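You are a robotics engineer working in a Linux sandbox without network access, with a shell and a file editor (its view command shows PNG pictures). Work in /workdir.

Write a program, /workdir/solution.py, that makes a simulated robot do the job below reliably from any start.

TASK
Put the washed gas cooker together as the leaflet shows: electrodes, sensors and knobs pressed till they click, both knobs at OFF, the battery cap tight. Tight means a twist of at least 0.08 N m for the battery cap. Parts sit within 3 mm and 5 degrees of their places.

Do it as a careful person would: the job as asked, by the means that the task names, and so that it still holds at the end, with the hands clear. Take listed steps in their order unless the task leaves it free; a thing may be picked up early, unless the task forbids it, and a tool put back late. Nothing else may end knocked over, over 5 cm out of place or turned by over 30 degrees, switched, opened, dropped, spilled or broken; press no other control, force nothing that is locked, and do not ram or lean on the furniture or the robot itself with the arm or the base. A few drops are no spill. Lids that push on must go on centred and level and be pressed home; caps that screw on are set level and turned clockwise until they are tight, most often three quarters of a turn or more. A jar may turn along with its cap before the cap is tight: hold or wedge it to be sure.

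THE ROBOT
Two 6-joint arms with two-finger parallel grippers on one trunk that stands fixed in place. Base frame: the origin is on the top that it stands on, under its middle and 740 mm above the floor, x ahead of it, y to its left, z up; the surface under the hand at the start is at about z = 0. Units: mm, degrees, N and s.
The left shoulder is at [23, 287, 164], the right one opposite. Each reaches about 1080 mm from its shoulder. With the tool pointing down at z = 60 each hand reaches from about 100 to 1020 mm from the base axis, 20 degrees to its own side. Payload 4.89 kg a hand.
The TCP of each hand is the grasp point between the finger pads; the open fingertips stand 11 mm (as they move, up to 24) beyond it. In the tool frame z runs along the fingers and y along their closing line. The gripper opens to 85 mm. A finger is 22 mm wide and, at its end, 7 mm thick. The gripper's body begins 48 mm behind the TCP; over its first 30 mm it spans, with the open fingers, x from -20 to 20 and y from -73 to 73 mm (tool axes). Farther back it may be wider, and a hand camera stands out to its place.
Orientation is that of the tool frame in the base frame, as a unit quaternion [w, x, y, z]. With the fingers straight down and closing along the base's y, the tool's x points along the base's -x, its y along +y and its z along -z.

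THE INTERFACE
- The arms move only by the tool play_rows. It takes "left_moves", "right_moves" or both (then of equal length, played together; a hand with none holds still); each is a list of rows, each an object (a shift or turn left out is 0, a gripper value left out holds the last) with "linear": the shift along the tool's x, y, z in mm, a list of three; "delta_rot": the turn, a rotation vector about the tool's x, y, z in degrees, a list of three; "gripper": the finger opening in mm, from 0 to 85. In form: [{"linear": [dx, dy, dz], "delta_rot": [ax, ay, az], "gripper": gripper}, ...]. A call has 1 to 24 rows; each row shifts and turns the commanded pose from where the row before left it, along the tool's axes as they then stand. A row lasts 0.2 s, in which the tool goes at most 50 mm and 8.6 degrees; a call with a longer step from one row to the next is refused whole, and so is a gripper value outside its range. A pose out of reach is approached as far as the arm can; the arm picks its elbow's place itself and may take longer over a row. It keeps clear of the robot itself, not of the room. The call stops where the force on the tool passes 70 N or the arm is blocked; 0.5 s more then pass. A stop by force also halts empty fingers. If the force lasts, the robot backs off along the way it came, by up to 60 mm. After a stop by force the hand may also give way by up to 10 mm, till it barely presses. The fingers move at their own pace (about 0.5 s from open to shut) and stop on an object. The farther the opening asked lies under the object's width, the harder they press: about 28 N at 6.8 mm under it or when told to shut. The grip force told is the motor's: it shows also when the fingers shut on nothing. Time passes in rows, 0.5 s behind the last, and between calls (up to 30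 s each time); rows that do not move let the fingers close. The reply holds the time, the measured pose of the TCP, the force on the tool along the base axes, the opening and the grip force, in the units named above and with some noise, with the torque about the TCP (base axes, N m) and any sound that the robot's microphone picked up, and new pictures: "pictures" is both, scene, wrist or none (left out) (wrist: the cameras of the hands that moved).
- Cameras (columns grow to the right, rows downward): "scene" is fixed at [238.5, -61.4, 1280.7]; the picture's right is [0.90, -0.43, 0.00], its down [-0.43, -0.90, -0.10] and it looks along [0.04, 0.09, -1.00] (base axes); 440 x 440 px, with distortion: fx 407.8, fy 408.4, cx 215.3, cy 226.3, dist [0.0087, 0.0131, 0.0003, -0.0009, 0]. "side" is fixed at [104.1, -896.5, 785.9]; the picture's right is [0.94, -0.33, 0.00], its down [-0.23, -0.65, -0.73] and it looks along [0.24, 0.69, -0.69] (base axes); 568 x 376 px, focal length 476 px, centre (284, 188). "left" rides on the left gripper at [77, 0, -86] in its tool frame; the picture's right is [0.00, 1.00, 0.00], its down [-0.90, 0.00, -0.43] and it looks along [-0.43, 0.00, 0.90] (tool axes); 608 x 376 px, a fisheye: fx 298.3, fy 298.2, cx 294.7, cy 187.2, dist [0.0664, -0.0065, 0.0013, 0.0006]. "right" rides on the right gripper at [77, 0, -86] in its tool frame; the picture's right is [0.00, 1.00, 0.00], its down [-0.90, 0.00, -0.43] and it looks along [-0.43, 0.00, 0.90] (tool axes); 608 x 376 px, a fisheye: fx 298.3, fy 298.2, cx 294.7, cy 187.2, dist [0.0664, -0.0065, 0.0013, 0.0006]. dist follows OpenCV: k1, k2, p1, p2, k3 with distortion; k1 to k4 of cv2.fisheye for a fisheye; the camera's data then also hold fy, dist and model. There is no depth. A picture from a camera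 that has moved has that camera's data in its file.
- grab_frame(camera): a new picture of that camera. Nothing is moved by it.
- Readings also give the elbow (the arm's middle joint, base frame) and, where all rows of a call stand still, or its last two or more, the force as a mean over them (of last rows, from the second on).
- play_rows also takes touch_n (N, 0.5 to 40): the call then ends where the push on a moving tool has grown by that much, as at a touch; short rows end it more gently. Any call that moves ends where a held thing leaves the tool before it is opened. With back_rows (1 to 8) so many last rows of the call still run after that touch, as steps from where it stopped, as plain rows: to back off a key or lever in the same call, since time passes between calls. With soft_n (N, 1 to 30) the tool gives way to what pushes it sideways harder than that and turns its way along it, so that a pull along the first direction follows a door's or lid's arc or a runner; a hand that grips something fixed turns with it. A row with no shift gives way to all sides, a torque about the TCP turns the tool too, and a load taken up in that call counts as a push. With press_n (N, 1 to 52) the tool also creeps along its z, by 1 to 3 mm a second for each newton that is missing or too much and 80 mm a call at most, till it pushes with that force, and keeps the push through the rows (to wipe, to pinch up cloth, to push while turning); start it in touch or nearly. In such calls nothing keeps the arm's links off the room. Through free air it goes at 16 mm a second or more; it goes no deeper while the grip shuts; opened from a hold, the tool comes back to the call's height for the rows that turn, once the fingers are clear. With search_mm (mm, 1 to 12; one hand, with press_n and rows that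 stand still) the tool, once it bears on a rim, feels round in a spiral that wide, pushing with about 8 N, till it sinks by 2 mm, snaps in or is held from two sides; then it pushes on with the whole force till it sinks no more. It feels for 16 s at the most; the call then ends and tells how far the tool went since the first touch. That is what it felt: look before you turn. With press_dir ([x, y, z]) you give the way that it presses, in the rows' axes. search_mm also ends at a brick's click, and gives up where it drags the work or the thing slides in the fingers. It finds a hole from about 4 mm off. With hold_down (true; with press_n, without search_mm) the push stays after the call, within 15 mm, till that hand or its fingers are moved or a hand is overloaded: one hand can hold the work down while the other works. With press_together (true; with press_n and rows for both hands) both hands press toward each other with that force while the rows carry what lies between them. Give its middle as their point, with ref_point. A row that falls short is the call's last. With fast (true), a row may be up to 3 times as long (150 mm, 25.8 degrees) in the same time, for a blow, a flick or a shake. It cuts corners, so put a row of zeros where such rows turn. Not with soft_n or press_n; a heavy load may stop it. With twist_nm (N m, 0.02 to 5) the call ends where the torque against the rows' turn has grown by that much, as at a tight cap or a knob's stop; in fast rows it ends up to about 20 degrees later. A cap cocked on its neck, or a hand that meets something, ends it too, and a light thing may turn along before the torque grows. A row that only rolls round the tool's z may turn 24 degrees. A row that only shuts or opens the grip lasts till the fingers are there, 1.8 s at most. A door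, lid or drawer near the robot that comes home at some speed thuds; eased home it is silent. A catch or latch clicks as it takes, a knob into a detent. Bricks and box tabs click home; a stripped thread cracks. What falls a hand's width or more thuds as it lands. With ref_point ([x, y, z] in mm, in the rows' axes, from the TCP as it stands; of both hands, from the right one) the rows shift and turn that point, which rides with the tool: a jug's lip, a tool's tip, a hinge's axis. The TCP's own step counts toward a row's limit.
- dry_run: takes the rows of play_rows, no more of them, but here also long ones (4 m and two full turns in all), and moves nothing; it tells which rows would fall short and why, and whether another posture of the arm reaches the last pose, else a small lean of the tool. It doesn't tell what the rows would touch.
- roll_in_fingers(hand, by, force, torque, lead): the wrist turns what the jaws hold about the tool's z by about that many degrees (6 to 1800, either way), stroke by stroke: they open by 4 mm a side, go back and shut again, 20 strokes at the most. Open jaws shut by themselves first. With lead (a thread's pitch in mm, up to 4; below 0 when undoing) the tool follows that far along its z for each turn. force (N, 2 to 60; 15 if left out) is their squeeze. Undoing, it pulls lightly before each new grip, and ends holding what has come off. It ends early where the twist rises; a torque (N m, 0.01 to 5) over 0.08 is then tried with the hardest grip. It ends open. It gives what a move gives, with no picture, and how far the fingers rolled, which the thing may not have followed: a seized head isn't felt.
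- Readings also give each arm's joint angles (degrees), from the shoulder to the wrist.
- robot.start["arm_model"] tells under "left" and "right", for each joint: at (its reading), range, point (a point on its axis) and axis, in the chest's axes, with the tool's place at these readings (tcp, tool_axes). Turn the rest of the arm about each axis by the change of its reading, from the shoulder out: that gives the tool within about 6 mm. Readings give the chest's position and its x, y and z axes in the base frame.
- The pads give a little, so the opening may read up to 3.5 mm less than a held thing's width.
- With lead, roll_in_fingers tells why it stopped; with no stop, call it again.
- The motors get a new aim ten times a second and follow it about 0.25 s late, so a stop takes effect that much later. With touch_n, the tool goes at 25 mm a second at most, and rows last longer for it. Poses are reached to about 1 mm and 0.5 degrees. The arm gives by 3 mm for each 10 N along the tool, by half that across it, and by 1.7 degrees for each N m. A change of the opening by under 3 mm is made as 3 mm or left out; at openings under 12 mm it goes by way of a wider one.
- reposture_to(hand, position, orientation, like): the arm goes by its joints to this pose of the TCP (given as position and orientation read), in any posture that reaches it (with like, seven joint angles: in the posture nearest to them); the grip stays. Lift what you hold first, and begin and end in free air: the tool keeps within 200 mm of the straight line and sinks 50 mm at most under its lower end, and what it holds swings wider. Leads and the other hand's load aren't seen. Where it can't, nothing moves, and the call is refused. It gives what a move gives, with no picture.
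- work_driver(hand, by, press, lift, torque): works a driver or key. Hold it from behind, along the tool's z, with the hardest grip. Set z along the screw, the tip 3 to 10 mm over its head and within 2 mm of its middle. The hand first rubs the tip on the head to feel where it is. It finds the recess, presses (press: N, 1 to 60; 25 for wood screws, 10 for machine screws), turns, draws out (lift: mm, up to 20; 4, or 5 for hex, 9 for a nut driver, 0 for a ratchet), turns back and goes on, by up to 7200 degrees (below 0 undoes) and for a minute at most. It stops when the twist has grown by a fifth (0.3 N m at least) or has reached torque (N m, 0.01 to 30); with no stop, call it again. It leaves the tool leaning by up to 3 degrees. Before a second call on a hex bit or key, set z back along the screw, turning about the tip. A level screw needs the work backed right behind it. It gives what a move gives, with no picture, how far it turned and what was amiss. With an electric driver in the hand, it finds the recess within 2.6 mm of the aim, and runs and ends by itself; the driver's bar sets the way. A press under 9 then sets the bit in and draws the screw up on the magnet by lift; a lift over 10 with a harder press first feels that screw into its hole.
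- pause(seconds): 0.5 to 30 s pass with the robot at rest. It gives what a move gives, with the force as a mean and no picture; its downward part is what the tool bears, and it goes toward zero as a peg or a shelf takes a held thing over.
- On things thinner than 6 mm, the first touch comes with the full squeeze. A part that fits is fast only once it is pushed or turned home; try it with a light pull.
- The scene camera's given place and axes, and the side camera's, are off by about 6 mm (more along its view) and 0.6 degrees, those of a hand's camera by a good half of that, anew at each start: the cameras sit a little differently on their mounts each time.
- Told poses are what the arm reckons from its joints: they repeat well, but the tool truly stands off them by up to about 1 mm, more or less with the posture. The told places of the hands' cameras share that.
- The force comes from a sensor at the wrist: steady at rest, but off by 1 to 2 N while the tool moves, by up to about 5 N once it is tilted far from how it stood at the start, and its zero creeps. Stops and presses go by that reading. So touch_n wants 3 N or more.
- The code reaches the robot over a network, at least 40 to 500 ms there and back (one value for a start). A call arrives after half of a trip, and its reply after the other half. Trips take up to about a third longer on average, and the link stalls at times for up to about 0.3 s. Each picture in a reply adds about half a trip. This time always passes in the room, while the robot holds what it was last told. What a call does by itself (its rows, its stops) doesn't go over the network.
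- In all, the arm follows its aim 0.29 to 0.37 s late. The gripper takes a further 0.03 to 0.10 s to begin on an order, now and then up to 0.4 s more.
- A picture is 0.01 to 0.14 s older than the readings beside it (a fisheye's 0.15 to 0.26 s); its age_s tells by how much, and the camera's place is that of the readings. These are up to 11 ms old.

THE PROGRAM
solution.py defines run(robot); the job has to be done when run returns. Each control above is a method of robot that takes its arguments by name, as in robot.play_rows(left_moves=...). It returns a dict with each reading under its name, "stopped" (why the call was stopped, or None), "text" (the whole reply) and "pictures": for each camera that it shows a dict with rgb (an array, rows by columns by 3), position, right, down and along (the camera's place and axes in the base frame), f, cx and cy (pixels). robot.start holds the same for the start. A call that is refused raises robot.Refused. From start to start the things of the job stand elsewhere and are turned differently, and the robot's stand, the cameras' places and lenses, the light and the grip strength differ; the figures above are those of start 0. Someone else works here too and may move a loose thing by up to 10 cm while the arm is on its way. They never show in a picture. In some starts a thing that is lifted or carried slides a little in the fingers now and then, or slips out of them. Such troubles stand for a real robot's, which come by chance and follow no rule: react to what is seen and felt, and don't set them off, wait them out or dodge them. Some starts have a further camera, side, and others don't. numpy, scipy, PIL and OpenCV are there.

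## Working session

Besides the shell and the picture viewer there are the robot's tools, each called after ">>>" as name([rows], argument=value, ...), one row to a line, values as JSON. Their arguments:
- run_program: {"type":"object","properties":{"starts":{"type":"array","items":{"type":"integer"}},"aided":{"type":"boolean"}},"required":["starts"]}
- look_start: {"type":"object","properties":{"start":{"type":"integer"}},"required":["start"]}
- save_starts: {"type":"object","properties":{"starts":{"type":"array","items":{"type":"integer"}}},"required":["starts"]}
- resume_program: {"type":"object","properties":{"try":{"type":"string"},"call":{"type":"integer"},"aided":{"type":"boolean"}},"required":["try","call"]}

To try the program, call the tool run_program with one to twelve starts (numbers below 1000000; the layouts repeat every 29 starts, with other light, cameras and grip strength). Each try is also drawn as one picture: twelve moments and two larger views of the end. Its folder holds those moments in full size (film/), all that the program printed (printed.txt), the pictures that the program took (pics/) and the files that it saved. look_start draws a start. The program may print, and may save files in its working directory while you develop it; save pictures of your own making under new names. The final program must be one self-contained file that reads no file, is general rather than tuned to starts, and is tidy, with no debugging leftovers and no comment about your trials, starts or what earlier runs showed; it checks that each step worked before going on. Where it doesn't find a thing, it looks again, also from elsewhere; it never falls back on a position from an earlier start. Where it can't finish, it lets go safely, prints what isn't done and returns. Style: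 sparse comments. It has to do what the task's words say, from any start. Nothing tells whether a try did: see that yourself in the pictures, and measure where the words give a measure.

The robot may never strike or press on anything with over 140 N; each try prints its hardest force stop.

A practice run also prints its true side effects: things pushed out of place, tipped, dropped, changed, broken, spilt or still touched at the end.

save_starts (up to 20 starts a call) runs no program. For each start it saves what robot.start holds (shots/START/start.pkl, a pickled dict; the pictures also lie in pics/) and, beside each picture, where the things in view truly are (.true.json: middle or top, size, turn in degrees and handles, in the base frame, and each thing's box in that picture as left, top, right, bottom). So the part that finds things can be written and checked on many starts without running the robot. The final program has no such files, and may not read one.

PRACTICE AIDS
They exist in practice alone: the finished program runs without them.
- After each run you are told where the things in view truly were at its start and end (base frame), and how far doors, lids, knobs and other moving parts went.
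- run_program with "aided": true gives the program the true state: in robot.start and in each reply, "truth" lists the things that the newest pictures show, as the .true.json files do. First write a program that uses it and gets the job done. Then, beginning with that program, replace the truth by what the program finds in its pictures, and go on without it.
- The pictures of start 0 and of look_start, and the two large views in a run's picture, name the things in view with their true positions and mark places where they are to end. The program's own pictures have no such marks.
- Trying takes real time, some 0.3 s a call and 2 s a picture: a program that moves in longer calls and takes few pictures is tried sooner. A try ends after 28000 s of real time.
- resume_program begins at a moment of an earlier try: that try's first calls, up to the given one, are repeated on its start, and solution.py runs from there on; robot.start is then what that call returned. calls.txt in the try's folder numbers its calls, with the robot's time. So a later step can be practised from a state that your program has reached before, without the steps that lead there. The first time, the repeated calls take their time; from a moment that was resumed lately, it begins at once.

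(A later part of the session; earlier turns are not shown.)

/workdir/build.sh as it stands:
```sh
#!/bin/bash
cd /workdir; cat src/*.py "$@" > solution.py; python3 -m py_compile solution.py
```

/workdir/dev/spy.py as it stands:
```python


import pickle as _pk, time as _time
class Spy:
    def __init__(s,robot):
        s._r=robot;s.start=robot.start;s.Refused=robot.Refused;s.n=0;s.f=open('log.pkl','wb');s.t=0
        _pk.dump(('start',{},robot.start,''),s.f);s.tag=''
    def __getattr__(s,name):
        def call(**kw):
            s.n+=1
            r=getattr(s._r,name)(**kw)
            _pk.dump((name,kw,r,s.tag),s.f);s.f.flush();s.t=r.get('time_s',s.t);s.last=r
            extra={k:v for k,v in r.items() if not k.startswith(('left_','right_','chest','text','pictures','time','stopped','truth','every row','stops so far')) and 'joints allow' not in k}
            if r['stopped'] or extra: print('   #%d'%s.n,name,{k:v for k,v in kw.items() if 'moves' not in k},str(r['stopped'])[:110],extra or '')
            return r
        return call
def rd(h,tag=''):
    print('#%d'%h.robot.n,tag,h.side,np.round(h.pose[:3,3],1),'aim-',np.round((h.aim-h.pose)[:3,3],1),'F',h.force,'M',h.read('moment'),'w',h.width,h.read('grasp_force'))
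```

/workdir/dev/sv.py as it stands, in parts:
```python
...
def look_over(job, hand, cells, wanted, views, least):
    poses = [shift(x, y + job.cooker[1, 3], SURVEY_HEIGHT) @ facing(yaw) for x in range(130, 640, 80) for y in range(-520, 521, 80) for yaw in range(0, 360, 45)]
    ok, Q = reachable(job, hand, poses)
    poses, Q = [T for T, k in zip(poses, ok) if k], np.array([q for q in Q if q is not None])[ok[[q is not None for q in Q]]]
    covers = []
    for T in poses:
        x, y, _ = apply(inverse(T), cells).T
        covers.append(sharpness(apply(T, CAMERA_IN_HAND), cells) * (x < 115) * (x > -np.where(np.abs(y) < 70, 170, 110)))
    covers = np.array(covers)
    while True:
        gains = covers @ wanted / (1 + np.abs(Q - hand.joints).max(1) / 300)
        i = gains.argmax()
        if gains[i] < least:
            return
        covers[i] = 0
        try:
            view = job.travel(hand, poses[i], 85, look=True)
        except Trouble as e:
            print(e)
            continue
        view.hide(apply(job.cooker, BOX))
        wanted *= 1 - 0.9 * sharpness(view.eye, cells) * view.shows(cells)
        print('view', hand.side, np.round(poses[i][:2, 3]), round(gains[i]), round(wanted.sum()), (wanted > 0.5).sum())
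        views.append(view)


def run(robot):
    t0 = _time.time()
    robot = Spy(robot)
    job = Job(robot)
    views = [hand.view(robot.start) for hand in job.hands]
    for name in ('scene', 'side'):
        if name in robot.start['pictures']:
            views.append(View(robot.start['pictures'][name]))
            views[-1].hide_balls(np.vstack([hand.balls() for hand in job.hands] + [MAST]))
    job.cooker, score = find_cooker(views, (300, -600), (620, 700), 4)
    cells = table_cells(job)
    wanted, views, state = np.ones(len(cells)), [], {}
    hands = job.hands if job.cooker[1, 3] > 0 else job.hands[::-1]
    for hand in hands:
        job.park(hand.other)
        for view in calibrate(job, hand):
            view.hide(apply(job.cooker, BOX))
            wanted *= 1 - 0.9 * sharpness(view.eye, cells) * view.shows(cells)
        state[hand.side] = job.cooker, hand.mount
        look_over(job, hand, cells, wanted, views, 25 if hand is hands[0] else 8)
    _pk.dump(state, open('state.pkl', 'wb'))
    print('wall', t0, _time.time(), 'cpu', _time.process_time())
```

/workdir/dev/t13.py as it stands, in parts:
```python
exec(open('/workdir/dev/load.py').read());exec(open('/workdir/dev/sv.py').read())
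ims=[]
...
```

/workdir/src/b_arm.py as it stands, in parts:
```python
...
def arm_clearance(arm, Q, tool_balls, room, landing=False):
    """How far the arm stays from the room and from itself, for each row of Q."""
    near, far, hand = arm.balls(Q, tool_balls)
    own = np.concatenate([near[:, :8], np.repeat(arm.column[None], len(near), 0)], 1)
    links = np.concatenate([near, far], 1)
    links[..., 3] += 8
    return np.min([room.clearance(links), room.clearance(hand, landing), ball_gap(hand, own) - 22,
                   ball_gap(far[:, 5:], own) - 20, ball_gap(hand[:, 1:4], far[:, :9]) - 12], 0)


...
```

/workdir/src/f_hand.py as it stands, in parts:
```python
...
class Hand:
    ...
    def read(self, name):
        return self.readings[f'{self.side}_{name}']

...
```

View /tmp/a.png

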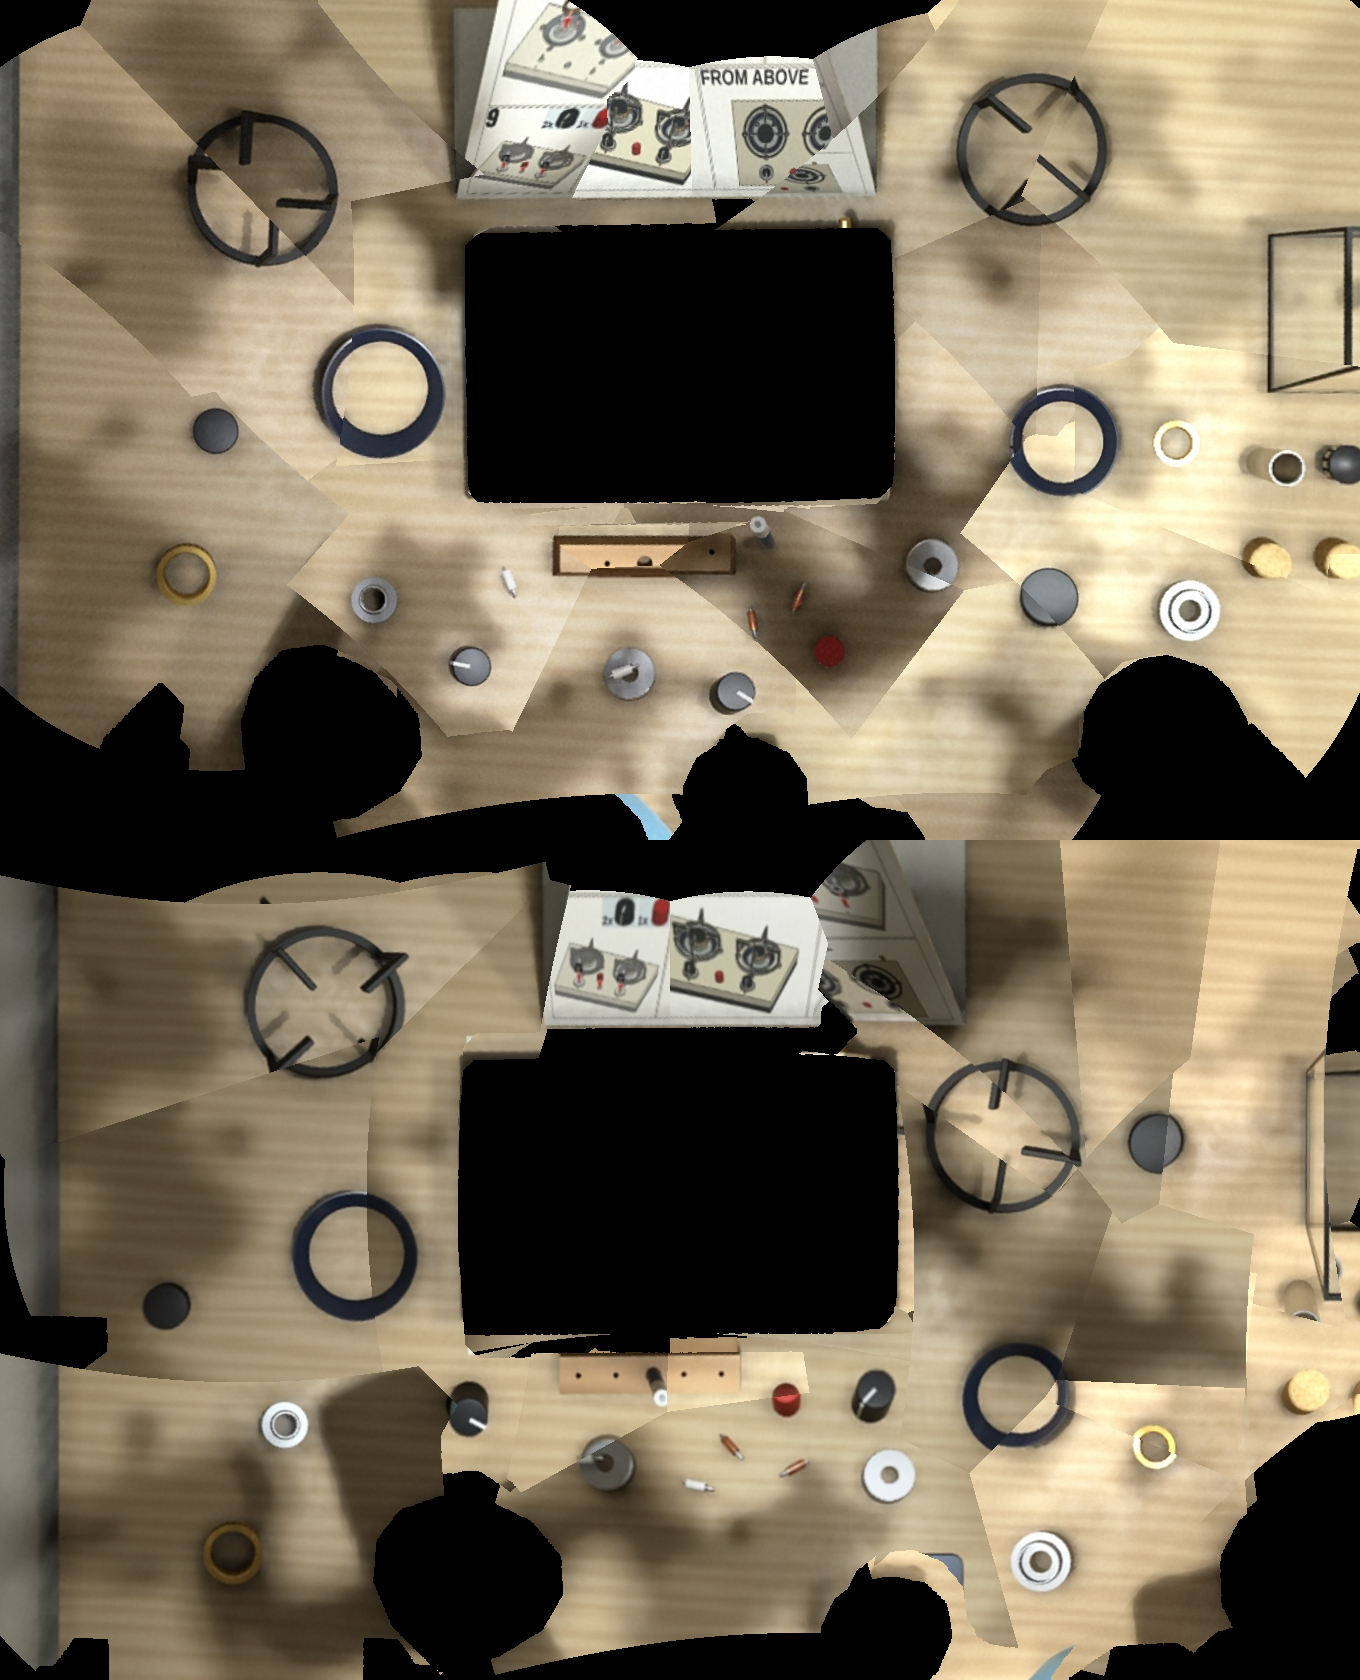

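```bash
cd /workdir && python3 - <<'E'
p='/workdir/src/b_arm.py';s=open(p).read()
s=s.replace("""    links[..., 3] += 8
""","""    links[..., 3] += 8
    links[:, :4, 2] += 90  # nothing on the table reaches up to a shoulder
""")
open(p,'w').write(s)
p='/workdir/dev/sv.py';s=open(p).read()
s=s.replace("for x in range(130, 640, 80)","for x in range(50, 640, 80)").replace("25 if hand is hands[0] else 8","18 if hand is hands[0] else 6")
s=s.replace("        print('view',","        0 and print('view',")
s=s.replace("print('wall', t0, _time.time(), 'cpu', _time.process_time())","print(len(views), (wanted > 0.5).sum(), round(_time.time() - t0))")
open(p,'w').write(s)
E
./build.sh dev/spy.py dev/sv.py
```

```text
(no output)
```

>>> run_program(starts=[1,2,3,4,5,6,7,9,10,11,12,13])

```text
start 1: the program ran to its end; ended at 109 s after 27 calls; force stops 0; side effects: none; picture: runs/015_start1/film.png
truly, at the start (base frame, mm): gas cooker body middle [441.0, 10.0, 43.0], turned -86.0 degrees; large spill ring middle [372.0, 371.0, 8.0], turned 163.0 degrees; large burner head middle [179.0, -376.0, 10.0], turned 129.0 degrees; large flame ring middle [531.0, 527.0, 6.0], turned 67.0 degrees; large burner cap middle [403.0, -496.0, 7.0], turned -134.0 degrees; pan support middle [599.0, 359.0, 30.0], turned -97.0 degrees; knob bezel middle [24.0, 176.0, 4.0], turned 126.0 degrees; small spill ring middle [362.0, -357.0, 8.0], turned -79.0 degrees; small burner head middle [223.0, 441.0, 10.0], turned -81.0 degrees; small flame ring middle [256.0, -495.0, 6.0], turned -99.0 degrees; small burner cap middle [222.0, 505.0, 7.0], turned 89.0 degrees; pan support middle [584.0, -336.0, 30.0], turned 109.0 degrees; knob bezel middle [35.0, -140.0,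 4.0], turned -132.0 degrees; ignition battery middle [139.0, -19.0, 25.0], turned -154.0 degrees; white spark electrode middle [241.0, 143.0, 5.0], turned -99.0 degrees; copper flame sensor middle [177.0, -10.0, 5.0], turned -131.0 degrees
truly, at the end (base frame, mm): gas cooker body middle [441.0, 10.0, 43.0], turned -86.0 degrees; large spill ring middle [372.0, 371.0, 8.0], turned 163.0 degrees; large burner head middle [179.0, -376.0, 10.0], turned 129.0 degrees; large flame ring middle [531.0, 527.0, 6.0], turned 67.0 degrees; large burner cap middle [403.0, -496.0, 7.0], turned -134.0 degrees; pan support middle [599.0, 359.0, 30.0], turned -97.0 degrees; knob bezel middle [24.0, 176.0, 4.0], turned 126.0 degrees; small spill ring middle [362.0, -357.0, 8.0], turned -79.0 degrees; small burner head middle [223.0, 441.0, 10.0], turned -81.0 degrees; small flame ring middle [256.0, -495.0, 6.0], turned -99.0 degrees; small burner cap middle [222.0, 505.0, 7.0], turned 89.0 degrees; pan support middle [584.0, -336.0, 30.0], turned 109.0 degrees; knob bezel middle [35.0, -140.0, 4.0], turned -132.0 degrees; ignition battery middle [139.0, -19.0, 25.0], turned -154.0 degrees; white spark electrode middle [241.0, 143.0, 5.0], turned -99.0 degrees; copper flame sensor middle [177.0, -10.0, 5.0], turned -131.0 degrees
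calibrated left 0.81 [431.5  10.7  61.5] 4.3 [ 1.4  -0.8  -4.67 -0.24 -0.02 -0.06] 0.73 0.82
calibrated right 0.72 [431.5   9.8  61.4] 4.67 [ 0.28  1.97 -3.63 -0.24 -0.03  0.02] 0.69 0.84
17 80 144

start 2: the program ran to its end; ended at 124 s after 31 calls; force stops 0; side effects: none; picture: runs/015_start2/film.png
truly, at the start (base frame, mm): gas cooker body middle [457.0, 194.0, 43.0], turned -88.0 degrees; large spill ring middle [207.0, 515.0, 8.0], turned -172.0 degrees; large burner head middle [404.0, -369.0, 10.0], turned -92.0 degrees; large flame ring middle [335.0, 664.0, 6.0], turned -38.0 degrees; large burner cap middle [427.0, -223.0, 7.0], turned -4.0 degrees; pan support middle [563.0, 522.0, 30.0], turned -77.0 degrees; knob bezel middle [139.0, 139.0, 4.0], turned 27.0 degrees; small spill ring middle [138.0, -191.0, 8.0], turned -28.0 degrees; small burner head middle [238.0, 733.0, 10.0], turned -121.0 degrees; small flame ring middle [159.0, -56.0, 6.0], turned -105.0 degrees; small burner cap middle [368.0, 541.0, 7.0], turned 46.0 degrees; pan support middle [580.0, -131.0, 30.0], turned -97.0 degrees; knob bezel middle [264.0, -310.0, 4.0], turned 175.0 degrees; ignition battery middle [219.0, 318.0, 25.0], turned -161.0 degrees; white spark electrode middle [180.0, 297.0, 5.0], turned 78.0 degrees; copper flame sensor middle [141.0, 247.0, 5.0], turned -8.0 degrees
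truly, at the end (base frame, mm): gas cooker body middle [457.0, 194.0, 43.0], turned -88.0 degrees; large spill ring middle [207.0, 515.0, 8.0], turned -172.0 degrees; large burner head middle [404.0, -369.0, 10.0], turned -92.0 degrees; large flame ring middle [335.0, 664.0, 6.0], turned -38.0 degrees; large burner cap middle [427.0, -223.0, 7.0], turned -4.0 degrees; pan support middle [563.0, 522.0, 30.0], turned -77.0 degrees; knob bezel middle [139.0, 139.0, 4.0], turned 27.0 degrees; small spill ring middle [138.0, -191.0, 8.0], turned -28.0 degrees; small burner head middle [238.0, 733.0, 10.0], turned -121.0 degrees; small flame ring middle [159.0, -56.0, 6.0], turned -105.0 degrees; small burner cap middle [368.0, 541.0, 7.0], turned 46.0 degrees; pan support middle [580.0, -131.0, 30.0], turned -97.0 degrees; knob bezel middle [264.0, -310.0, 4.0], turned 175.0 degrees; ignition battery middle [219.0, 318.0, 25.0], turned -161.0 degrees; copper flame sensor middle [141.0, 247.0, 5.0], turned -8.0 degrees; gas knob middle [214.0, 384.0, 12.0], turned 47.0 degrees
calibrated left 0.74 [449.7 194.5  61.5] 2.01 [ 0.7  -0.14  0.57  0.34 -0.1  -0.07] 0.69 0.81
calibrated right 0.74 [448.8 193.6  61.5] 1.74 [ 0.17 -0.64  2.95  0.15  0.26  0.12] 0.72 0.82
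16 15 156

start 3: the program ran to its end; ended at 121 s after 29 calls; force stops 0; side effects: none; picture: runs/015_start3/film.png
truly, at the start (base frame, mm): gas cooker body middle [440.0, 4.0, 43.0], turned -88.0 degrees; large spill ring middle [329.0, 339.0, 8.0], turned -142.0 degrees; large burner head middle [230.0, -309.0, 10.0], turned 61.0 degrees; large flame ring middle [325.0, 509.0, 6.0], turned 129.0 degrees; large burner cap middle [501.0, -509.0, 7.0], turned -86.0 degrees; pan support middle [537.0, 342.0, 30.0], turned -73.0 degrees; knob bezel middle [93.0, 145.0, 4.0], turned 70.0 degrees; small spill ring middle [362.0, -300.0, 8.0], turned -80.0 degrees; small burner head middle [81.0, 277.0, 10.0], turned -139.0 degrees; small flame ring middle [68.0, -260.0, 6.0], turned -154.0 degrees; small burner cap middle [415.0, 543.0, 7.0], turned 58.0 degrees; pan support middle [617.0, -341.0, 30.0], turned -109.0 degrees; knob bezel middle [357.0, -424.0, 4.0], turned 160.0 degrees; ignition battery middle [174.0, 149.0, 25.0], turned 44.0 degrees; white spark electrode middle [118.0, 8.0, 5.0], turned 15.0 degrees; copper flame sensor middle [178.0, 19.0, 5.0], turned -97.0 degrees
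truly, at the end (base frame, mm): gas cooker body middle [440.0, 4.0, 43.0], turned -88.0 degrees; large spill ring middle [329.0, 339.0, 8.0], turned -142.0 degrees; large burner head middle [230.0, -309.0, 10.0], turned 61.0 degrees; large flame ring middle [325.0, 509.0, 6.0], turned 129.0 degrees; large burner cap middle [501.0, -509.0, 7.0], turned -86.0 degrees; pan support middle [537.0, 342.0, 30.0], turned -73.0 degrees; knob bezel middle [93.0, 145.0, 4.0], turned 70.0 degrees; small spill ring middle [362.0, -300.0, 8.0], turned -80.0 degrees; small burner head middle [81.0, 277.0, 10.0], turned -139.0 degrees; small flame ring middle [68.0, -260.0, 6.0], turned -154.0 degrees; small burner cap middle [415.0, 543.0, 7.0], turned 58.0 degrees; pan support middle [617.0, -341.0, 30.0], turned -109.0 degrees; knob bezel middle [357.0, -424.0, 4.0], turned 160.0 degrees; ignition battery middle [174.0, 149.0, 25.0], turned 44.0 degrees; copper flame sensor middle [178.0, 19.0, 5.0], turned -97.0 degrees; gas knob middle [251.0, 184.0, 12.0], turned -32.0 degrees
calibrated left 0.68 [432.4   4.1  61.4] 1.69 [-3.09  3.01 -3.51 -0.04  0.13  0.14] 0.67 0.82
calibrated right 0.69 [431.7   2.9  61.5] 1.89 [ 3.54  1.27 -2.15 -0.13  0.15  0.03] 0.72 0.84
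19 93 160

start 4: the program ran to its end; ended at 103 s after 26 calls; force stops 0; side effects: none; picture: runs/015_start4/film.png
truly, at the start (base frame, mm): gas cooker body middle [445.0, 8.0, 43.0], turned -89.0 degrees; large spill ring middle [337.0, 326.0, 8.0], turned -92.0 degrees; large burner head middle [386.0, -500.0, 10.0], turned 110.0 degrees; large flame ring middle [692.0, 282.0, 6.0], turned -177.0 degrees; large burner cap middle [601.0, -515.0, 7.0], turned -72.0 degrees; pan support middle [532.0, 442.0, 30.0], turned 75.0 degrees; knob bezel middle [202.0, 420.0, 4.0], turned -119.0 degrees; small spill ring middle [354.0, -343.0, 8.0], turned -9.0 degrees; small burner head middle [120.0, 264.0, 10.0], turned 124.0 degrees; small flame ring middle [190.0, -435.0, 6.0], turned -143.0 degrees; small burner cap middle [363.0, 440.0, 7.0], turned 167.0 degrees; pan support middle [586.0, -344.0, 30.0], turned -160.0 degrees; knob bezel middle [90.0, -255.0, 4.0], turned -110.0 degrees; ignition battery middle [185.0, -149.0, 25.0], turned 68.0 degrees; white spark electrode middle [212.0, 111.0, 5.0], turned -149.0 degrees; copper flame sensor middle [227.0, -169.0, 5.0], turned -21.0 degrees
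truly, at the end (base frame, mm): gas cooker body middle [445.0, 8.0, 43.0], turned -89.0 degrees; large spill ring middle [337.0, 326.0, 8.0], turned -92.0 degrees; large burner head middle [386.0, -500.0, 10.0], turned 110.0 degrees; large flame ring middle [692.0, 282.0, 6.0], turned -177.0 degrees; large burner cap middle [601.0, -515.0, 7.0], turned -72.0 degrees; pan support middle [532.0, 442.0, 30.0], turned 75.0 degrees; knob bezel middle [202.0, 420.0, 4.0], turned -119.0 degrees; small spill ring middle [354.0, -343.0, 8.0], turned -9.0 degrees; small burner head middle [120.0, 264.0, 10.0], turned 124.0 degrees; small flame ring middle [190.0, -435.0, 6.0], turned -143.0 degrees; small burner cap middle [363.0, 440.0, 7.0], turned 167.0 degrees; pan support middle [586.0, -344.0, 30.0], turned -160.0 degrees; knob bezel middle [90.0, -255.0, 4.0], turned -110.0 degrees; ignition battery middle [185.0, -149.0, 25.0], turned 68.0 degrees; white spark electrode middle [212.0, 111.0, 5.0], turned -149.0 degrees; copper flame sensor middle [227.0, -169.0, 5.0], turned -21.0 degrees
calibrated left 0.83 [435.    7.6  61.5] 1.36 [ 0.01 -0.67 -2.67 -0.25  0.07 -0.12] 0.7 0.83
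calibrated right 0.69 [435.6   7.7  61.5] 1.49 [ 2.77  1.57  4.2  -0.25  0.16 -0.04] 0.7 0.82
17 90 137

start 5: the program ran to its end; ended at 106 s after 25 calls; force stops 0; side effects: none; picture: runs/015_start5/film.png
truly, at the start (base frame, mm): gas cooker body middle [449.0, 53.0, 43.0], turned -91.0 degrees; large spill ring middle [250.0, 372.0, 8.0], turned -165.0 degrees; large burner head middle [242.0, -464.0, 10.0], turned 88.0 degrees; large flame ring middle [278.0, 508.0, 6.0], turned 84.0 degrees; large burner cap middle [491.0, -426.0, 7.0], turned -102.0 degrees; pan support middle [576.0, 424.0, 30.0], turned 108.0 degrees; knob bezel middle [153.0, 604.0, 4.0], turned 165.0 degrees; small spill ring middle [317.0, -310.0, 8.0], turned -77.0 degrees; small burner head middle [402.0, 542.0, 10.0], turned -105.0 degrees; small flame ring middle [55.0, -237.0, 6.0], turned 73.0 degrees; small burner cap middle [431.0, 358.0, 7.0], turned -92.0 degrees; pan support middle [611.0, -286.0, 30.0], turned 101.0 degrees; knob bezel middle [455.0, -249.0, 4.0], turned -177.0 degrees; ignition battery middle [282.0, 3.0, 25.0], turned -100.0 degrees; white spark electrode middle [168.0, 109.0, 5.0], turned 140.0 degrees; copper flame sensor middle [101.0, 142.0, 5.0], turned -124.0 degrees
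truly, at the end (base frame, mm): gas cooker body middle [449.0, 53.0, 43.0], turned -91.0 degrees; large spill ring middle [250.0, 372.0, 8.0], turned -165.0 degrees; large burner head middle [242.0, -464.0, 10.0], turned 88.0 degrees; large flame ring middle [278.0, 508.0, 6.0], turned 84.0 degrees; large burner cap middle [491.0, -426.0, 7.0], turned -102.0 degrees; pan support middle [576.0, 424.0, 30.0], turned 108.0 degrees; knob bezel middle [153.0, 604.0, 4.0], turned 165.0 degrees; small spill ring middle [317.0, -310.0, 8.0], turned -77.0 degrees; small burner head middle [402.0, 542.0, 10.0], turned -105.0 degrees; small flame ring middle [55.0, -237.0, 6.0], turned 73.0 degrees; small burner cap middle [431.0, 358.0, 7.0], turned -92.0 degrees; pan support middle [611.0, -286.0, 30.0], turned 101.0 degrees; knob bezel middle [455.0, -249.0, 4.0], turned -177.0 degrees; ignition battery middle [282.0, 3.0, 25.0], turned -100.0 degrees; white spark electrode middle [168.0, 109.0, 5.0], turned 140.0 degrees; copper flame sensor middle [101.0, 142.0, 5.0], turned -124.0 degrees
calibrated left 0.74 [439.8  54.5  61.5] -1.29 [-1.06  0.27  3.26 -0.22 -0.34 -0.11] 0.64 0.82
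calibrated right 0.71 [440.1  53.7  61.5] -0.97 [1.46 2.22 5.54 0.06 0.3  0.04] 0.71 0.81
15 56 141

start 6: the program ran to its end; ended at 102 s after 24 calls; force stops 0; side effects: none; picture: runs/015_start6/film.png
truly, at the start (base frame, mm): gas cooker body middle [446.0, -100.0, 43.0], turned -90.0 degrees; large spill ring middle [117.0, 145.0, 8.0], turned -111.0 degrees; large burner head middle [420.0, -678.0, 10.0], turned -2.0 degrees; large flame ring middle [448.0, 415.0, 6.0], turned -70.0 degrees; large burner cap middle [428.0, -580.0, 7.0], turned 72.0 degrees; pan support middle [568.0, 251.0, 30.0], turned -115.0 degrees; knob bezel middle [290.0, 253.0, 4.0], turned 117.0 degrees; small spill ring middle [235.0, -484.0, 8.0], turned 140.0 degrees; small burner head middle [161.0, 313.0, 10.0], turned 75.0 degrees; small flame ring middle [133.0, -619.0, 6.0], turned -7.0 degrees; small burner cap middle [416.0, 202.0, 7.0], turned 93.0 degrees; pan support middle [615.0, -470.0, 30.0], turned 158.0 degrees; knob bezel middle [393.0, -467.0, 4.0], turned 166.0 degrees; ignition battery middle [192.0, -146.0, 25.0], turned 174.0 degrees; white spark electrode middle [109.0, -68.0, 5.0], turned -65.0 degrees; copper flame sensor middle [95.0, -135.0, 5.0], turned 144.0 degrees
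truly, at the end (base frame, mm): gas cooker body middle [446.0, -100.0, 43.0], turned -90.0 degrees; large spill ring middle [117.0, 145.0, 8.0], turned -111.0 degrees; large burner head middle [420.0, -678.0, 10.0], turned -2.0 degrees; large flame ring middle [448.0, 415.0, 6.0], turned -70.0 degrees; large burner cap middle [428.0, -580.0, 7.0], turned 72.0 degrees; pan support middle [568.0, 251.0, 30.0], turned -115.0 degrees; knob bezel middle [290.0, 253.0, 4.0], turned 117.0 degrees; small spill ring middle [235.0, -484.0, 8.0], turned 140.0 degrees; small burner head middle [161.0, 313.0, 10.0], turned 75.0 degrees; small flame ring middle [133.0, -619.0, 6.0], turned -7.0 degrees; small burner cap middle [416.0, 202.0, 7.0], turned 93.0 degrees; pan support middle [615.0, -470.0, 30.0], turned 158.0 degrees; knob bezel middle [393.0, -467.0, 4.0], turned 166.0 degrees; ignition battery middle [192.0, -146.0, 25.0], turned 174.0 degrees; white spark electrode middle [109.0, -68.0, 5.0], turned -65.0 degrees; copper flame sensor middle [95.0, -135.0, 5.0], turned 144.0 degrees
calibrated right 0.62 [ 437.2 -100.6   61.6] -0.05 [-2.42  0.25  6.86 -0.25 -0.05  0.04] 0.72 0.81
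calibrated left 0.7 [ 438.2 -100.1   61.5] 0.08 [-3.26  2.44  4.73 -0.15  0.3   0.13] 0.64 0.8
14 71 135

start 7: the program ran to its end; ended at 114 s after 26 calls; force stops 0; side effects: none; picture: runs/015_start7/film.png
truly, at the start (base frame, mm): gas cooker body middle [449.0, 5.0, 43.0], turned -90.0 degrees; large spill ring middle [368.0, 316.0, 8.0], turned -87.0 degrees; large burner head middle [204.0, -282.0, 10.0], turned 20.0 degrees; large flame ring middle [203.0, 362.0, 6.0], turned 16.0 degrees; large burner cap middle [512.0, -395.0, 7.0], turned -104.0 degrees; pan support middle [635.0, 348.0, 30.0], turned 103.0 degrees; knob bezel middle [138.0, 77.0, 4.0], turned 108.0 degrees; small spill ring middle [349.0, -408.0, 8.0], turned 127.0 degrees; small burner head middle [435.0, 433.0, 10.0], turned -157.0 degrees; small flame ring middle [334.0, -541.0, 6.0], turned -50.0 degrees; small burner cap middle [320.0, 436.0, 7.0], turned -123.0 degrees; pan support middle [691.0, -356.0, 30.0], turned -55.0 degrees; knob bezel middle [518.0, -276.0, 4.0], turned 14.0 degrees; ignition battery middle [279.0, -71.0, 25.0], turned -132.0 degrees; white spark electrode middle [265.0, 145.0, 5.0], turned -101.0 degrees; copper flame sensor middle [129.0, 6.0, 5.0], turned -78.0 degrees
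truly, at the end (base frame, mm): gas cooker body middle [449.0, 5.0, 43.0], turned -90.0 degrees; large spill ring middle [368.0, 316.0, 8.0], turned -87.0 degrees; large burner head middle [204.0, -282.0, 10.0], turned 20.0 degrees; large flame ring middle [203.0, 362.0, 6.0], turned 16.0 degrees; large burner cap middle [512.0, -395.0, 7.0], turned -104.0 degrees; pan support middle [635.0, 348.0, 30.0], turned 103.0 degrees; knob bezel middle [138.0, 77.0, 4.0], turned 108.0 degrees; small spill ring middle [349.0, -408.0, 8.0], turned 127.0 degrees; small burner head middle [435.0, 433.0, 10.0], turned -157.0 degrees; small flame ring middle [334.0, -541.0, 6.0], turned -50.0 degrees; small burner cap middle [320.0, 436.0, 7.0], turned -123.0 degrees; pan support middle [691.0, -356.0, 30.0], turned -55.0 degrees; knob bezel middle [518.0, -276.0, 4.0], turned 14.0 degrees; ignition battery middle [279.0, -71.0, 25.0], turned -132.0 degrees; white spark electrode middle [265.0, 145.0, 5.0], turned -101.0 degrees; copper flame sensor middle [129.0, 6.0, 5.0], turned -78.0 degrees
calibrated left 0.38 [438.6   4.3  61.6] -0.49 [ 0.86 -2.38 10.08 -0.07  0.04  0.  ] 0.7 0.79
calibrated right 0.69 [439.7   4.8  61.5] -0.15 [ 2.06  4.11 -0.4   0.13  0.05 -0.01] 0.68 0.83
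16 82 151

start 9: the program ran to its end; ended at 121 s after 28 calls; force stops 0; side effects: none; picture: runs/015_start9/film.png
truly, at the start (base frame, mm): gas cooker body middle [446.0, 500.0, 43.0], turned -90.0 degrees; large spill ring middle [304.0, 818.0, 8.0], turned 177.0 degrees; large burner head middle [236.0, 99.0, 10.0], turned 12.0 degrees; large flame ring middle [355.0, 981.0, 6.0], turned -10.0 degrees; large burner cap middle [382.0, 58.0, 7.0], turned 80.0 degrees; pan support middle [572.0, 825.0, 30.0], turned 97.0 degrees; knob bezel middle [84.0, 798.0, 4.0], turned -176.0 degrees; small spill ring middle [347.0, 202.0, 8.0], turned -94.0 degrees; small burner head middle [168.0, 1009.0, 10.0], turned -151.0 degrees; small flame ring middle [84.0, 192.0, 6.0], turned -59.0 degrees; small burner cap middle [443.0, 992.0, 7.0], turned -57.0 degrees; pan support middle [543.0, 165.0, 30.0], turned -150.0 degrees; knob bezel middle [365.0, -41.0, 4.0], turned -41.0 degrees; ignition battery middle [110.0, 580.0, 25.0], turned 16.0 degrees; white spark electrode middle [176.0, 543.0, 5.0], turned 76.0 degrees; copper flame sensor middle [166.0, 478.0, 5.0], turned 90.0 degrees
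truly, at the end (base frame, mm): gas cooker body middle [446.0, 500.0, 43.0], turned -90.0 degrees; large spill ring middle [304.0, 818.0, 8.0], turned 177.0 degrees; large burner head middle [236.0, 99.0, 10.0], turned 12.0 degrees; large flame ring middle [355.0, 981.0, 6.0], turned -10.0 degrees; large burner cap middle [382.0, 58.0, 7.0], turned 80.0 degrees; pan support middle [572.0, 825.0, 30.0], turned 97.0 degrees; knob bezel middle [84.0, 798.0, 4.0], turned -176.0 degrees; small spill ring middle [347.0, 202.0, 8.0], turned -94.0 degrees; small burner head middle [168.0, 1009.0, 10.0], turned -151.0 degrees; small flame ring middle [84.0, 192.0, 6.0], turned -59.0 degrees; small burner cap middle [443.0, 992.0, 7.0], turned -57.0 degrees; pan support middle [543.0, 165.0, 30.0], turned -150.0 degrees; knob bezel middle [365.0, -41.0, 4.0], turned -41.0 degrees; ignition battery middle [110.0, 580.0, 25.0], turned 16.0 degrees; white spark electrode middle [176.0, 543.0, 5.0], turned 76.0 degrees; copper flame sensor middle [166.0, 478.0, 5.0], turned 90.0 degrees
   #1 play_rows {} None {'head pan, tilt': [36.3, 61.4]}
   #2 play_rows {'pictures': 'wrist'} None {'head pan, tilt': [36.3, 61.4]}
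   #3 play_rows {'pictures': 'wrist'} None {'head pan, tilt': [36.3, 61.4]}
   #4 play_rows {'pictures': 'wrist'} None {'head pan, tilt': [36.3, 61.4]}
calibrated left 0.46 [437.5 500.2  61.4] -0.35 [-3.87  0.79 -7.91 -0.28 -0.31 -0.08] 0.67 0.85
   #5 play_rows {'pictures': 'wrist'} None {'head pan, tilt': [36.3, 61.4]}
   #6 play_rows {} None {'head pan, tilt': [36.3, 61.4]}
   #7 play_rows {'pictures': 'wrist'} None {'head pan, tilt': [36.3, 61.4]}
   #8 play_rows {'pictures': 'wrist'} None {'head pan, tilt': [36.3, 61.4]}
   #9 play_rows {} None {'head pan, tilt': [36.3, 61.4]}
   #10 play_rows {'pictures': 'wrist'} None {'head pan, tilt': [36.3, 61.4]}
   #11 play_rows {'pictures': 'wrist'} None {'head pan, tilt': [36.3, 61.4]}
   #12 play_rows {} None {'head pan, tilt': [36.3, 61.4]}
   #13 play_rows {'pictures': 'wrist'} None {'head pan, tilt': [36.3, 61.4]}
   #14 play_rows {} None {'head pan, tilt': [36.3, 61.4]}
   #15 play_rows {'pictures': 'wrist'} None {'head pan, tilt': [36.3, 61.4]}
   #16 play_rows {'pictures': 'wrist'} None {'head pan, tilt': [36.3, 61.4]}
   #17 play_rows {'pictures': 'wrist'} None {'head pan, tilt': [36.3, 61.4]}
   #18 play_rows {} None {'head pan, tilt': [36.3, 61.4]}
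   #19 play_rows {'pictures': 'wrist'} None {'head pan, tilt': [36.3, 61.4]}
   #20 play_rows {'pictures': 'wrist'} None {'head pan, tilt': [36.3, 61.4]}
   #21 play_rows {} None {'head pan, tilt': [36.3, 61.4]}
   #22 play_rows {'pictures': 'wrist'} None {'head pan, tilt': [36.3, 61.4]}
   #23 play_rows {'pictures': 'wrist'} None {'head pan, tilt': [36.3, 61.4]}
   #24 play_rows {} None {'head pan, tilt': [36.3, 61.4]}
no calibration right 0
   #25 play_rows {'pictures': 'wrist'} None {'head pan, tilt': [36.3, 61.4]}
   #26 play_rows {'pictures': 'wrist'} None {'head pan, tilt': [36.3, 61.4]}
   #27 play_rows {'pictures': 'wrist'} None {'head pan, tilt': [36.3, 61.4]}
   #28 play_rows {'pictures': 'wrist'} None {'head pan, tilt': [36.3, 61.4]}
17 26 153

start 10: the program ran to its end; ended at 90 s after 24 calls; force stops 0; side effects: none; picture: runs/015_start10/film.png
truly, at the start (base frame, mm): gas cooker body middle [456.0, -105.0, 43.0], turned -92.0 degrees; large spill ring middle [119.0, 238.0, 8.0], turned -87.0 degrees; large burner head middle [308.0, -619.0, 10.0], turned -112.0 degrees; large flame ring middle [260.0, 103.0, 6.0], turned 0.0 degrees; large burner cap middle [556.0, -586.0, 7.0], turned 91.0 degrees; pan support middle [576.0, 257.0, 30.0], turned 179.0 degrees; knob bezel middle [172.0, -166.0, 4.0], turned 169.0 degrees; small spill ring middle [322.0, -398.0, 8.0], turned -85.0 degrees; small burner head middle [237.0, 285.0, 10.0], turned -173.0 degrees; small flame ring middle [199.0, -494.0, 6.0], turned 5.0 degrees; small burner cap middle [424.0, 206.0, 7.0], turned 22.0 degrees; pan support middle [535.0, -427.0, 30.0], turned -94.0 degrees; knob bezel middle [116.0, -84.0, 4.0], turned 30.0 degrees; ignition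 battery middle [290.0, -133.0, 25.0], turned -35.0 degrees; white spark electrode middle [195.0, -91.0, 5.0], turned -173.0 degrees; copper flame sensor middle [266.0, -221.0, 5.0], turned 117.0 degrees
truly, at the end (base frame, mm): gas cooker body middle [456.0, -105.0, 43.0], turned -92.0 degrees; large spill ring middle [119.0, 238.0, 8.0], turned -87.0 degrees; large burner head middle [308.0, -619.0, 10.0], turned -112.0 degrees; large flame ring middle [260.0, 103.0, 6.0], turned 0.0 degrees; large burner cap middle [556.0, -586.0, 7.0], turned 91.0 degrees; pan support middle [576.0, 257.0, 30.0], turned 179.0 degrees; knob bezel middle [172.0, -166.0, 4.0], turned 169.0 degrees; small spill ring middle [322.0, -398.0, 8.0], turned -85.0 degrees; small burner head middle [237.0, 285.0, 10.0], turned -173.0 degrees; small flame ring middle [199.0, -494.0, 6.0], turned 5.0 degrees; small burner cap middle [424.0, 206.0, 7.0], turned 22.0 degrees; pan support middle [535.0, -427.0, 30.0], turned -94.0 degrees; knob bezel middle [116.0, -84.0, 4.0], turned 30.0 degrees; ignition battery middle [290.0, -133.0, 25.0], turned -35.0 degrees; white spark electrode middle [195.0, -91.0, 5.0], turned -173.0 degrees; copper flame sensor middle [266.0, -221.0, 5.0], turned 117.0 degrees
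calibrated right 0.73 [ 448.4 -105.    61.5] -1.56 [-2.85  0.39  2.03 -0.18 -0.22 -0.03] 0.72 0.83
calibrated left 0.66 [ 447.9 -104.3   61.4] -1.47 [-0.86  2.05 -3.39 -0.17  0.08  0.09] 0.73 0.83
14 70 129

start 11: the program ran to its end; ended at 126 s after 30 calls; force stops 0; side effects: none; picture: runs/015_start11/film.png
truly, at the start (base frame, mm): gas cooker body middle [453.0, 195.0, 43.0], turned -89.0 degrees; large spill ring middle [315.0, 508.0, 8.0], turned -89.0 degrees; large burner head middle [91.0, -201.0, 10.0], turned 35.0 degrees; large flame ring middle [178.0, 498.0, 6.0], turned -52.0 degrees; large burner cap middle [392.0, -322.0, 7.0], turned 167.0 degrees; pan support middle [542.0, 594.0, 30.0], turned 161.0 degrees; knob bezel middle [122.0, 705.0, 4.0], turned 104.0 degrees; small spill ring middle [420.0, -117.0, 8.0], turned -80.0 degrees; small burner head middle [397.0, 685.0, 10.0], turned 40.0 degrees; small flame ring middle [254.0, -274.0, 6.0], turned -119.0 degrees; small burner cap middle [250.0, 629.0, 7.0], turned 162.0 degrees; pan support middle [590.0, -180.0, 30.0], turned -80.0 degrees; knob bezel middle [178.0, -79.0, 4.0], turned 72.0 degrees; ignition battery middle [284.0, 132.0, 25.0], turned -174.0 degrees; white spark electrode middle [242.0, 332.0, 5.0], turned 39.0 degrees; copper flame sensor middle [97.0, 144.0, 4.0], turned 170.0 degrees
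truly, at the end (base frame, mm): gas cooker body middle [453.0, 195.0, 43.0], turned -89.0 degrees; large spill ring middle [315.0, 508.0, 8.0], turned -89.0 degrees; large burner head middle [91.0, -201.0, 10.0], turned 35.0 degrees; large flame ring middle [178.0, 498.0, 6.0], turned -52.0 degrees; large burner cap middle [392.0, -322.0, 7.0], turned 167.0 degrees; pan support middle [542.0, 594.0, 30.0], turned 161.0 degrees; knob bezel middle [122.0, 705.0, 4.0], turned 104.0 degrees; small spill ring middle [420.0, -117.0, 8.0], turned -80.0 degrees; small burner head middle [397.0, 685.0, 10.0], turned 40.0 degrees; small flame ring middle [254.0, -274.0, 6.0], turned -119.0 degrees; small burner cap middle [250.0, 629.0, 7.0], turned 162.0 degrees; pan support middle [590.0, -180.0, 30.0], turned -80.0 degrees; knob bezel middle [178.0, -79.0, 4.0], turned 72.0 degrees; ignition battery middle [284.0, 132.0, 25.0], turned -174.0 degrees; white spark electrode middle [242.0, 332.0, 5.0], turned 39.0 degrees; copper flame sensor middle [97.0, 144.0, 4.0], turned 170.0 degrees
calibrated left 0.6 [444.2 196.3  61.5] 1.33 [ 3.43  2.47 -2.36 -0.35 -0.1  -0.09] 0.7 0.81
calibrated right 0.81 [444.2 195.   61.5] 0.96 [ 0.25  0.83 -2.36  0.08 -0.37 -0.15] 0.71 0.84
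16 27 160

start 12: the program ran to its end; ended at 110 s after 27 calls; force stops 0; side effects: none; picture: runs/015_start12/film.png
truly, at the start (base frame, mm): gas cooker body middle [446.0, 0.0, 43.0], turned -90.0 degrees; large spill ring middle [342.0, 323.0, 8.0], turned -94.0 degrees; large burner head middle [202.0, -373.0, 10.0], turned -62.0 degrees; large flame ring middle [275.0, 481.0, 6.0], turned -155.0 degrees; large burner cap middle [528.0, -455.0, 7.0], turned -156.0 degrees; pan support middle [558.0, 347.0, 30.0], turned 25.0 degrees; knob bezel middle [169.0, 234.0, 4.0], turned 105.0 degrees; small spill ring middle [327.0, -299.0, 8.0], turned -89.0 degrees; small burner head middle [190.0, 317.0, 10.0], turned -122.0 degrees; small flame ring middle [409.0, -491.0, 6.0], turned 42.0 degrees; small burner cap middle [374.0, 490.0, 7.0], turned 2.0 degrees; pan support middle [505.0, -316.0, 30.0], turned 91.0 degrees; knob bezel middle [370.0, -413.0, 4.0], turned 83.0 degrees; ignition battery middle [218.0, -134.0, 25.0], turned 24.0 degrees; white spark electrode middle [153.0, 54.0, 5.0], turned 120.0 degrees; copper flame sensor middle [111.0, 64.0, 5.0], turned 117.0 degrees
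truly, at the end (base frame, mm): gas cooker body middle [446.0, 0.0, 43.0], turned -90.0 degrees; large spill ring middle [342.0, 323.0, 8.0], turned -94.0 degrees; large burner head middle [202.0, -373.0, 10.0], turned -62.0 degrees; large flame ring middle [275.0, 481.0, 6.0], turned -155.0 degrees; large burner cap middle [528.0, -455.0, 7.0], turned -156.0 degrees; pan support middle [558.0, 347.0, 30.0], turned 25.0 degrees; knob bezel middle [169.0, 234.0, 4.0], turned 105.0 degrees; small spill ring middle [327.0, -299.0, 8.0], turned -89.0 degrees; small burner head middle [190.0, 317.0, 10.0], turned -122.0 degrees; small flame ring middle [409.0, -491.0, 6.0], turned 42.0 degrees; small burner cap middle [374.0, 490.0, 7.0], turned 2.0 degrees; pan support middle [505.0, -316.0, 30.0], turned 91.0 degrees; knob bezel middle [370.0, -413.0, 4.0], turned 83.0 degrees; ignition battery middle [218.0, -134.0, 25.0], turned 24.0 degrees; white spark electrode middle [153.0, 54.0, 5.0], turned 120.0 degrees; copper flame sensor middle [111.0, 64.0, 5.0], turned 117.0 degrees
calibrated right 0.55 [ 4.366e+02 -4.000e-01  6.160e+01] -0.24 [ 1.67 -6.29  0.9   0.08 -0.1  -0.05] 0.71 0.83
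calibrated left 0.71 [437.2  -1.1  61.5] 0.2 [ 1.13  1.98  5.59 -0.06  0.1   0.04] 0.67 0.8
17 62 156

start 13: the program ran to its end; ended at 115 s after 26 calls; force stops 0; side effects: none; picture: runs/015_start13/film.png
truly, at the start (base frame, mm): gas cooker body middle [456.0, 186.0, 43.0], turned -91.0 degrees; large spill ring middle [350.0, 517.0, 8.0], turned -96.0 degrees; large burner head middle [233.0, -108.0, 10.0], turned 121.0 degrees; large flame ring middle [218.0, 728.0, 6.0], turned -173.0 degrees; large burner cap middle [382.0, -110.0, 7.0], turned -77.0 degrees; pan support middle [577.0, 537.0, 30.0], turned -18.0 degrees; knob bezel middle [54.0, 543.0, 4.0], turned 77.0 degrees; small spill ring middle [110.0, -189.0, 8.0], turned -80.0 degrees; small burner head middle [237.0, 533.0, 10.0], turned -94.0 degrees; small flame ring middle [483.0, -297.0, 6.0], turned -125.0 degrees; small burner cap middle [344.0, 655.0, 7.0], turned -71.0 degrees; pan support middle [522.0, -151.0, 30.0], turned 6.0 degrees; knob bezel middle [232.0, -219.0, 4.0], turned -55.0 degrees; ignition battery middle [149.0, 243.0, 25.0], turned -37.0 degrees; white spark electrode middle [246.0, 265.0, 4.0], turned -175.0 degrees; copper flame sensor middle [172.0, 141.0, 5.0], turned -145.0 degrees
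truly, at the end (base frame, mm): gas cooker body middle [456.0, 186.0, 43.0], turned -91.0 degrees; large spill ring middle [350.0, 517.0, 8.0], turned -96.0 degrees; large burner head middle [233.0, -108.0, 10.0], turned 121.0 degrees; large flame ring middle [218.0, 728.0, 6.0], turned -173.0 degrees; large burner cap middle [382.0, -110.0, 7.0], turned -77.0 degrees; pan support middle [577.0, 537.0, 30.0], turned -18.0 degrees; knob bezel middle [54.0, 543.0, 4.0], turned 77.0 degrees; small spill ring middle [110.0, -189.0, 8.0], turned -80.0 degrees; small burner head middle [237.0, 533.0, 10.0], turned -94.0 degrees; small flame ring middle [483.0, -297.0, 6.0], turned -125.0 degrees; small burner cap middle [344.0, 655.0, 7.0], turned -71.0 degrees; pan support middle [522.0, -151.0, 30.0], turned 6.0 degrees; knob bezel middle [232.0, -219.0, 4.0], turned -55.0 degrees; ignition battery middle [149.0, 243.0, 25.0], turned -37.0 degrees; white spark electrode middle [246.0, 265.0, 4.0], turned -175.0 degrees; copper flame sensor middle [172.0, 141.0, 5.0], turned -145.0 degrees
calibrated left 0.82 [447.  185.9  61.5] -0.91 [ 0.59  0.18  2.63 -0.11 -0.08 -0.06] 0.64 0.83
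calibrated right 0.72 [447.6 187.2  61.5] -0.83 [ 1.62  2.86 -1.39 -0.19 -0.05 -0.1 ] 0.65 0.82
15 32 158
```

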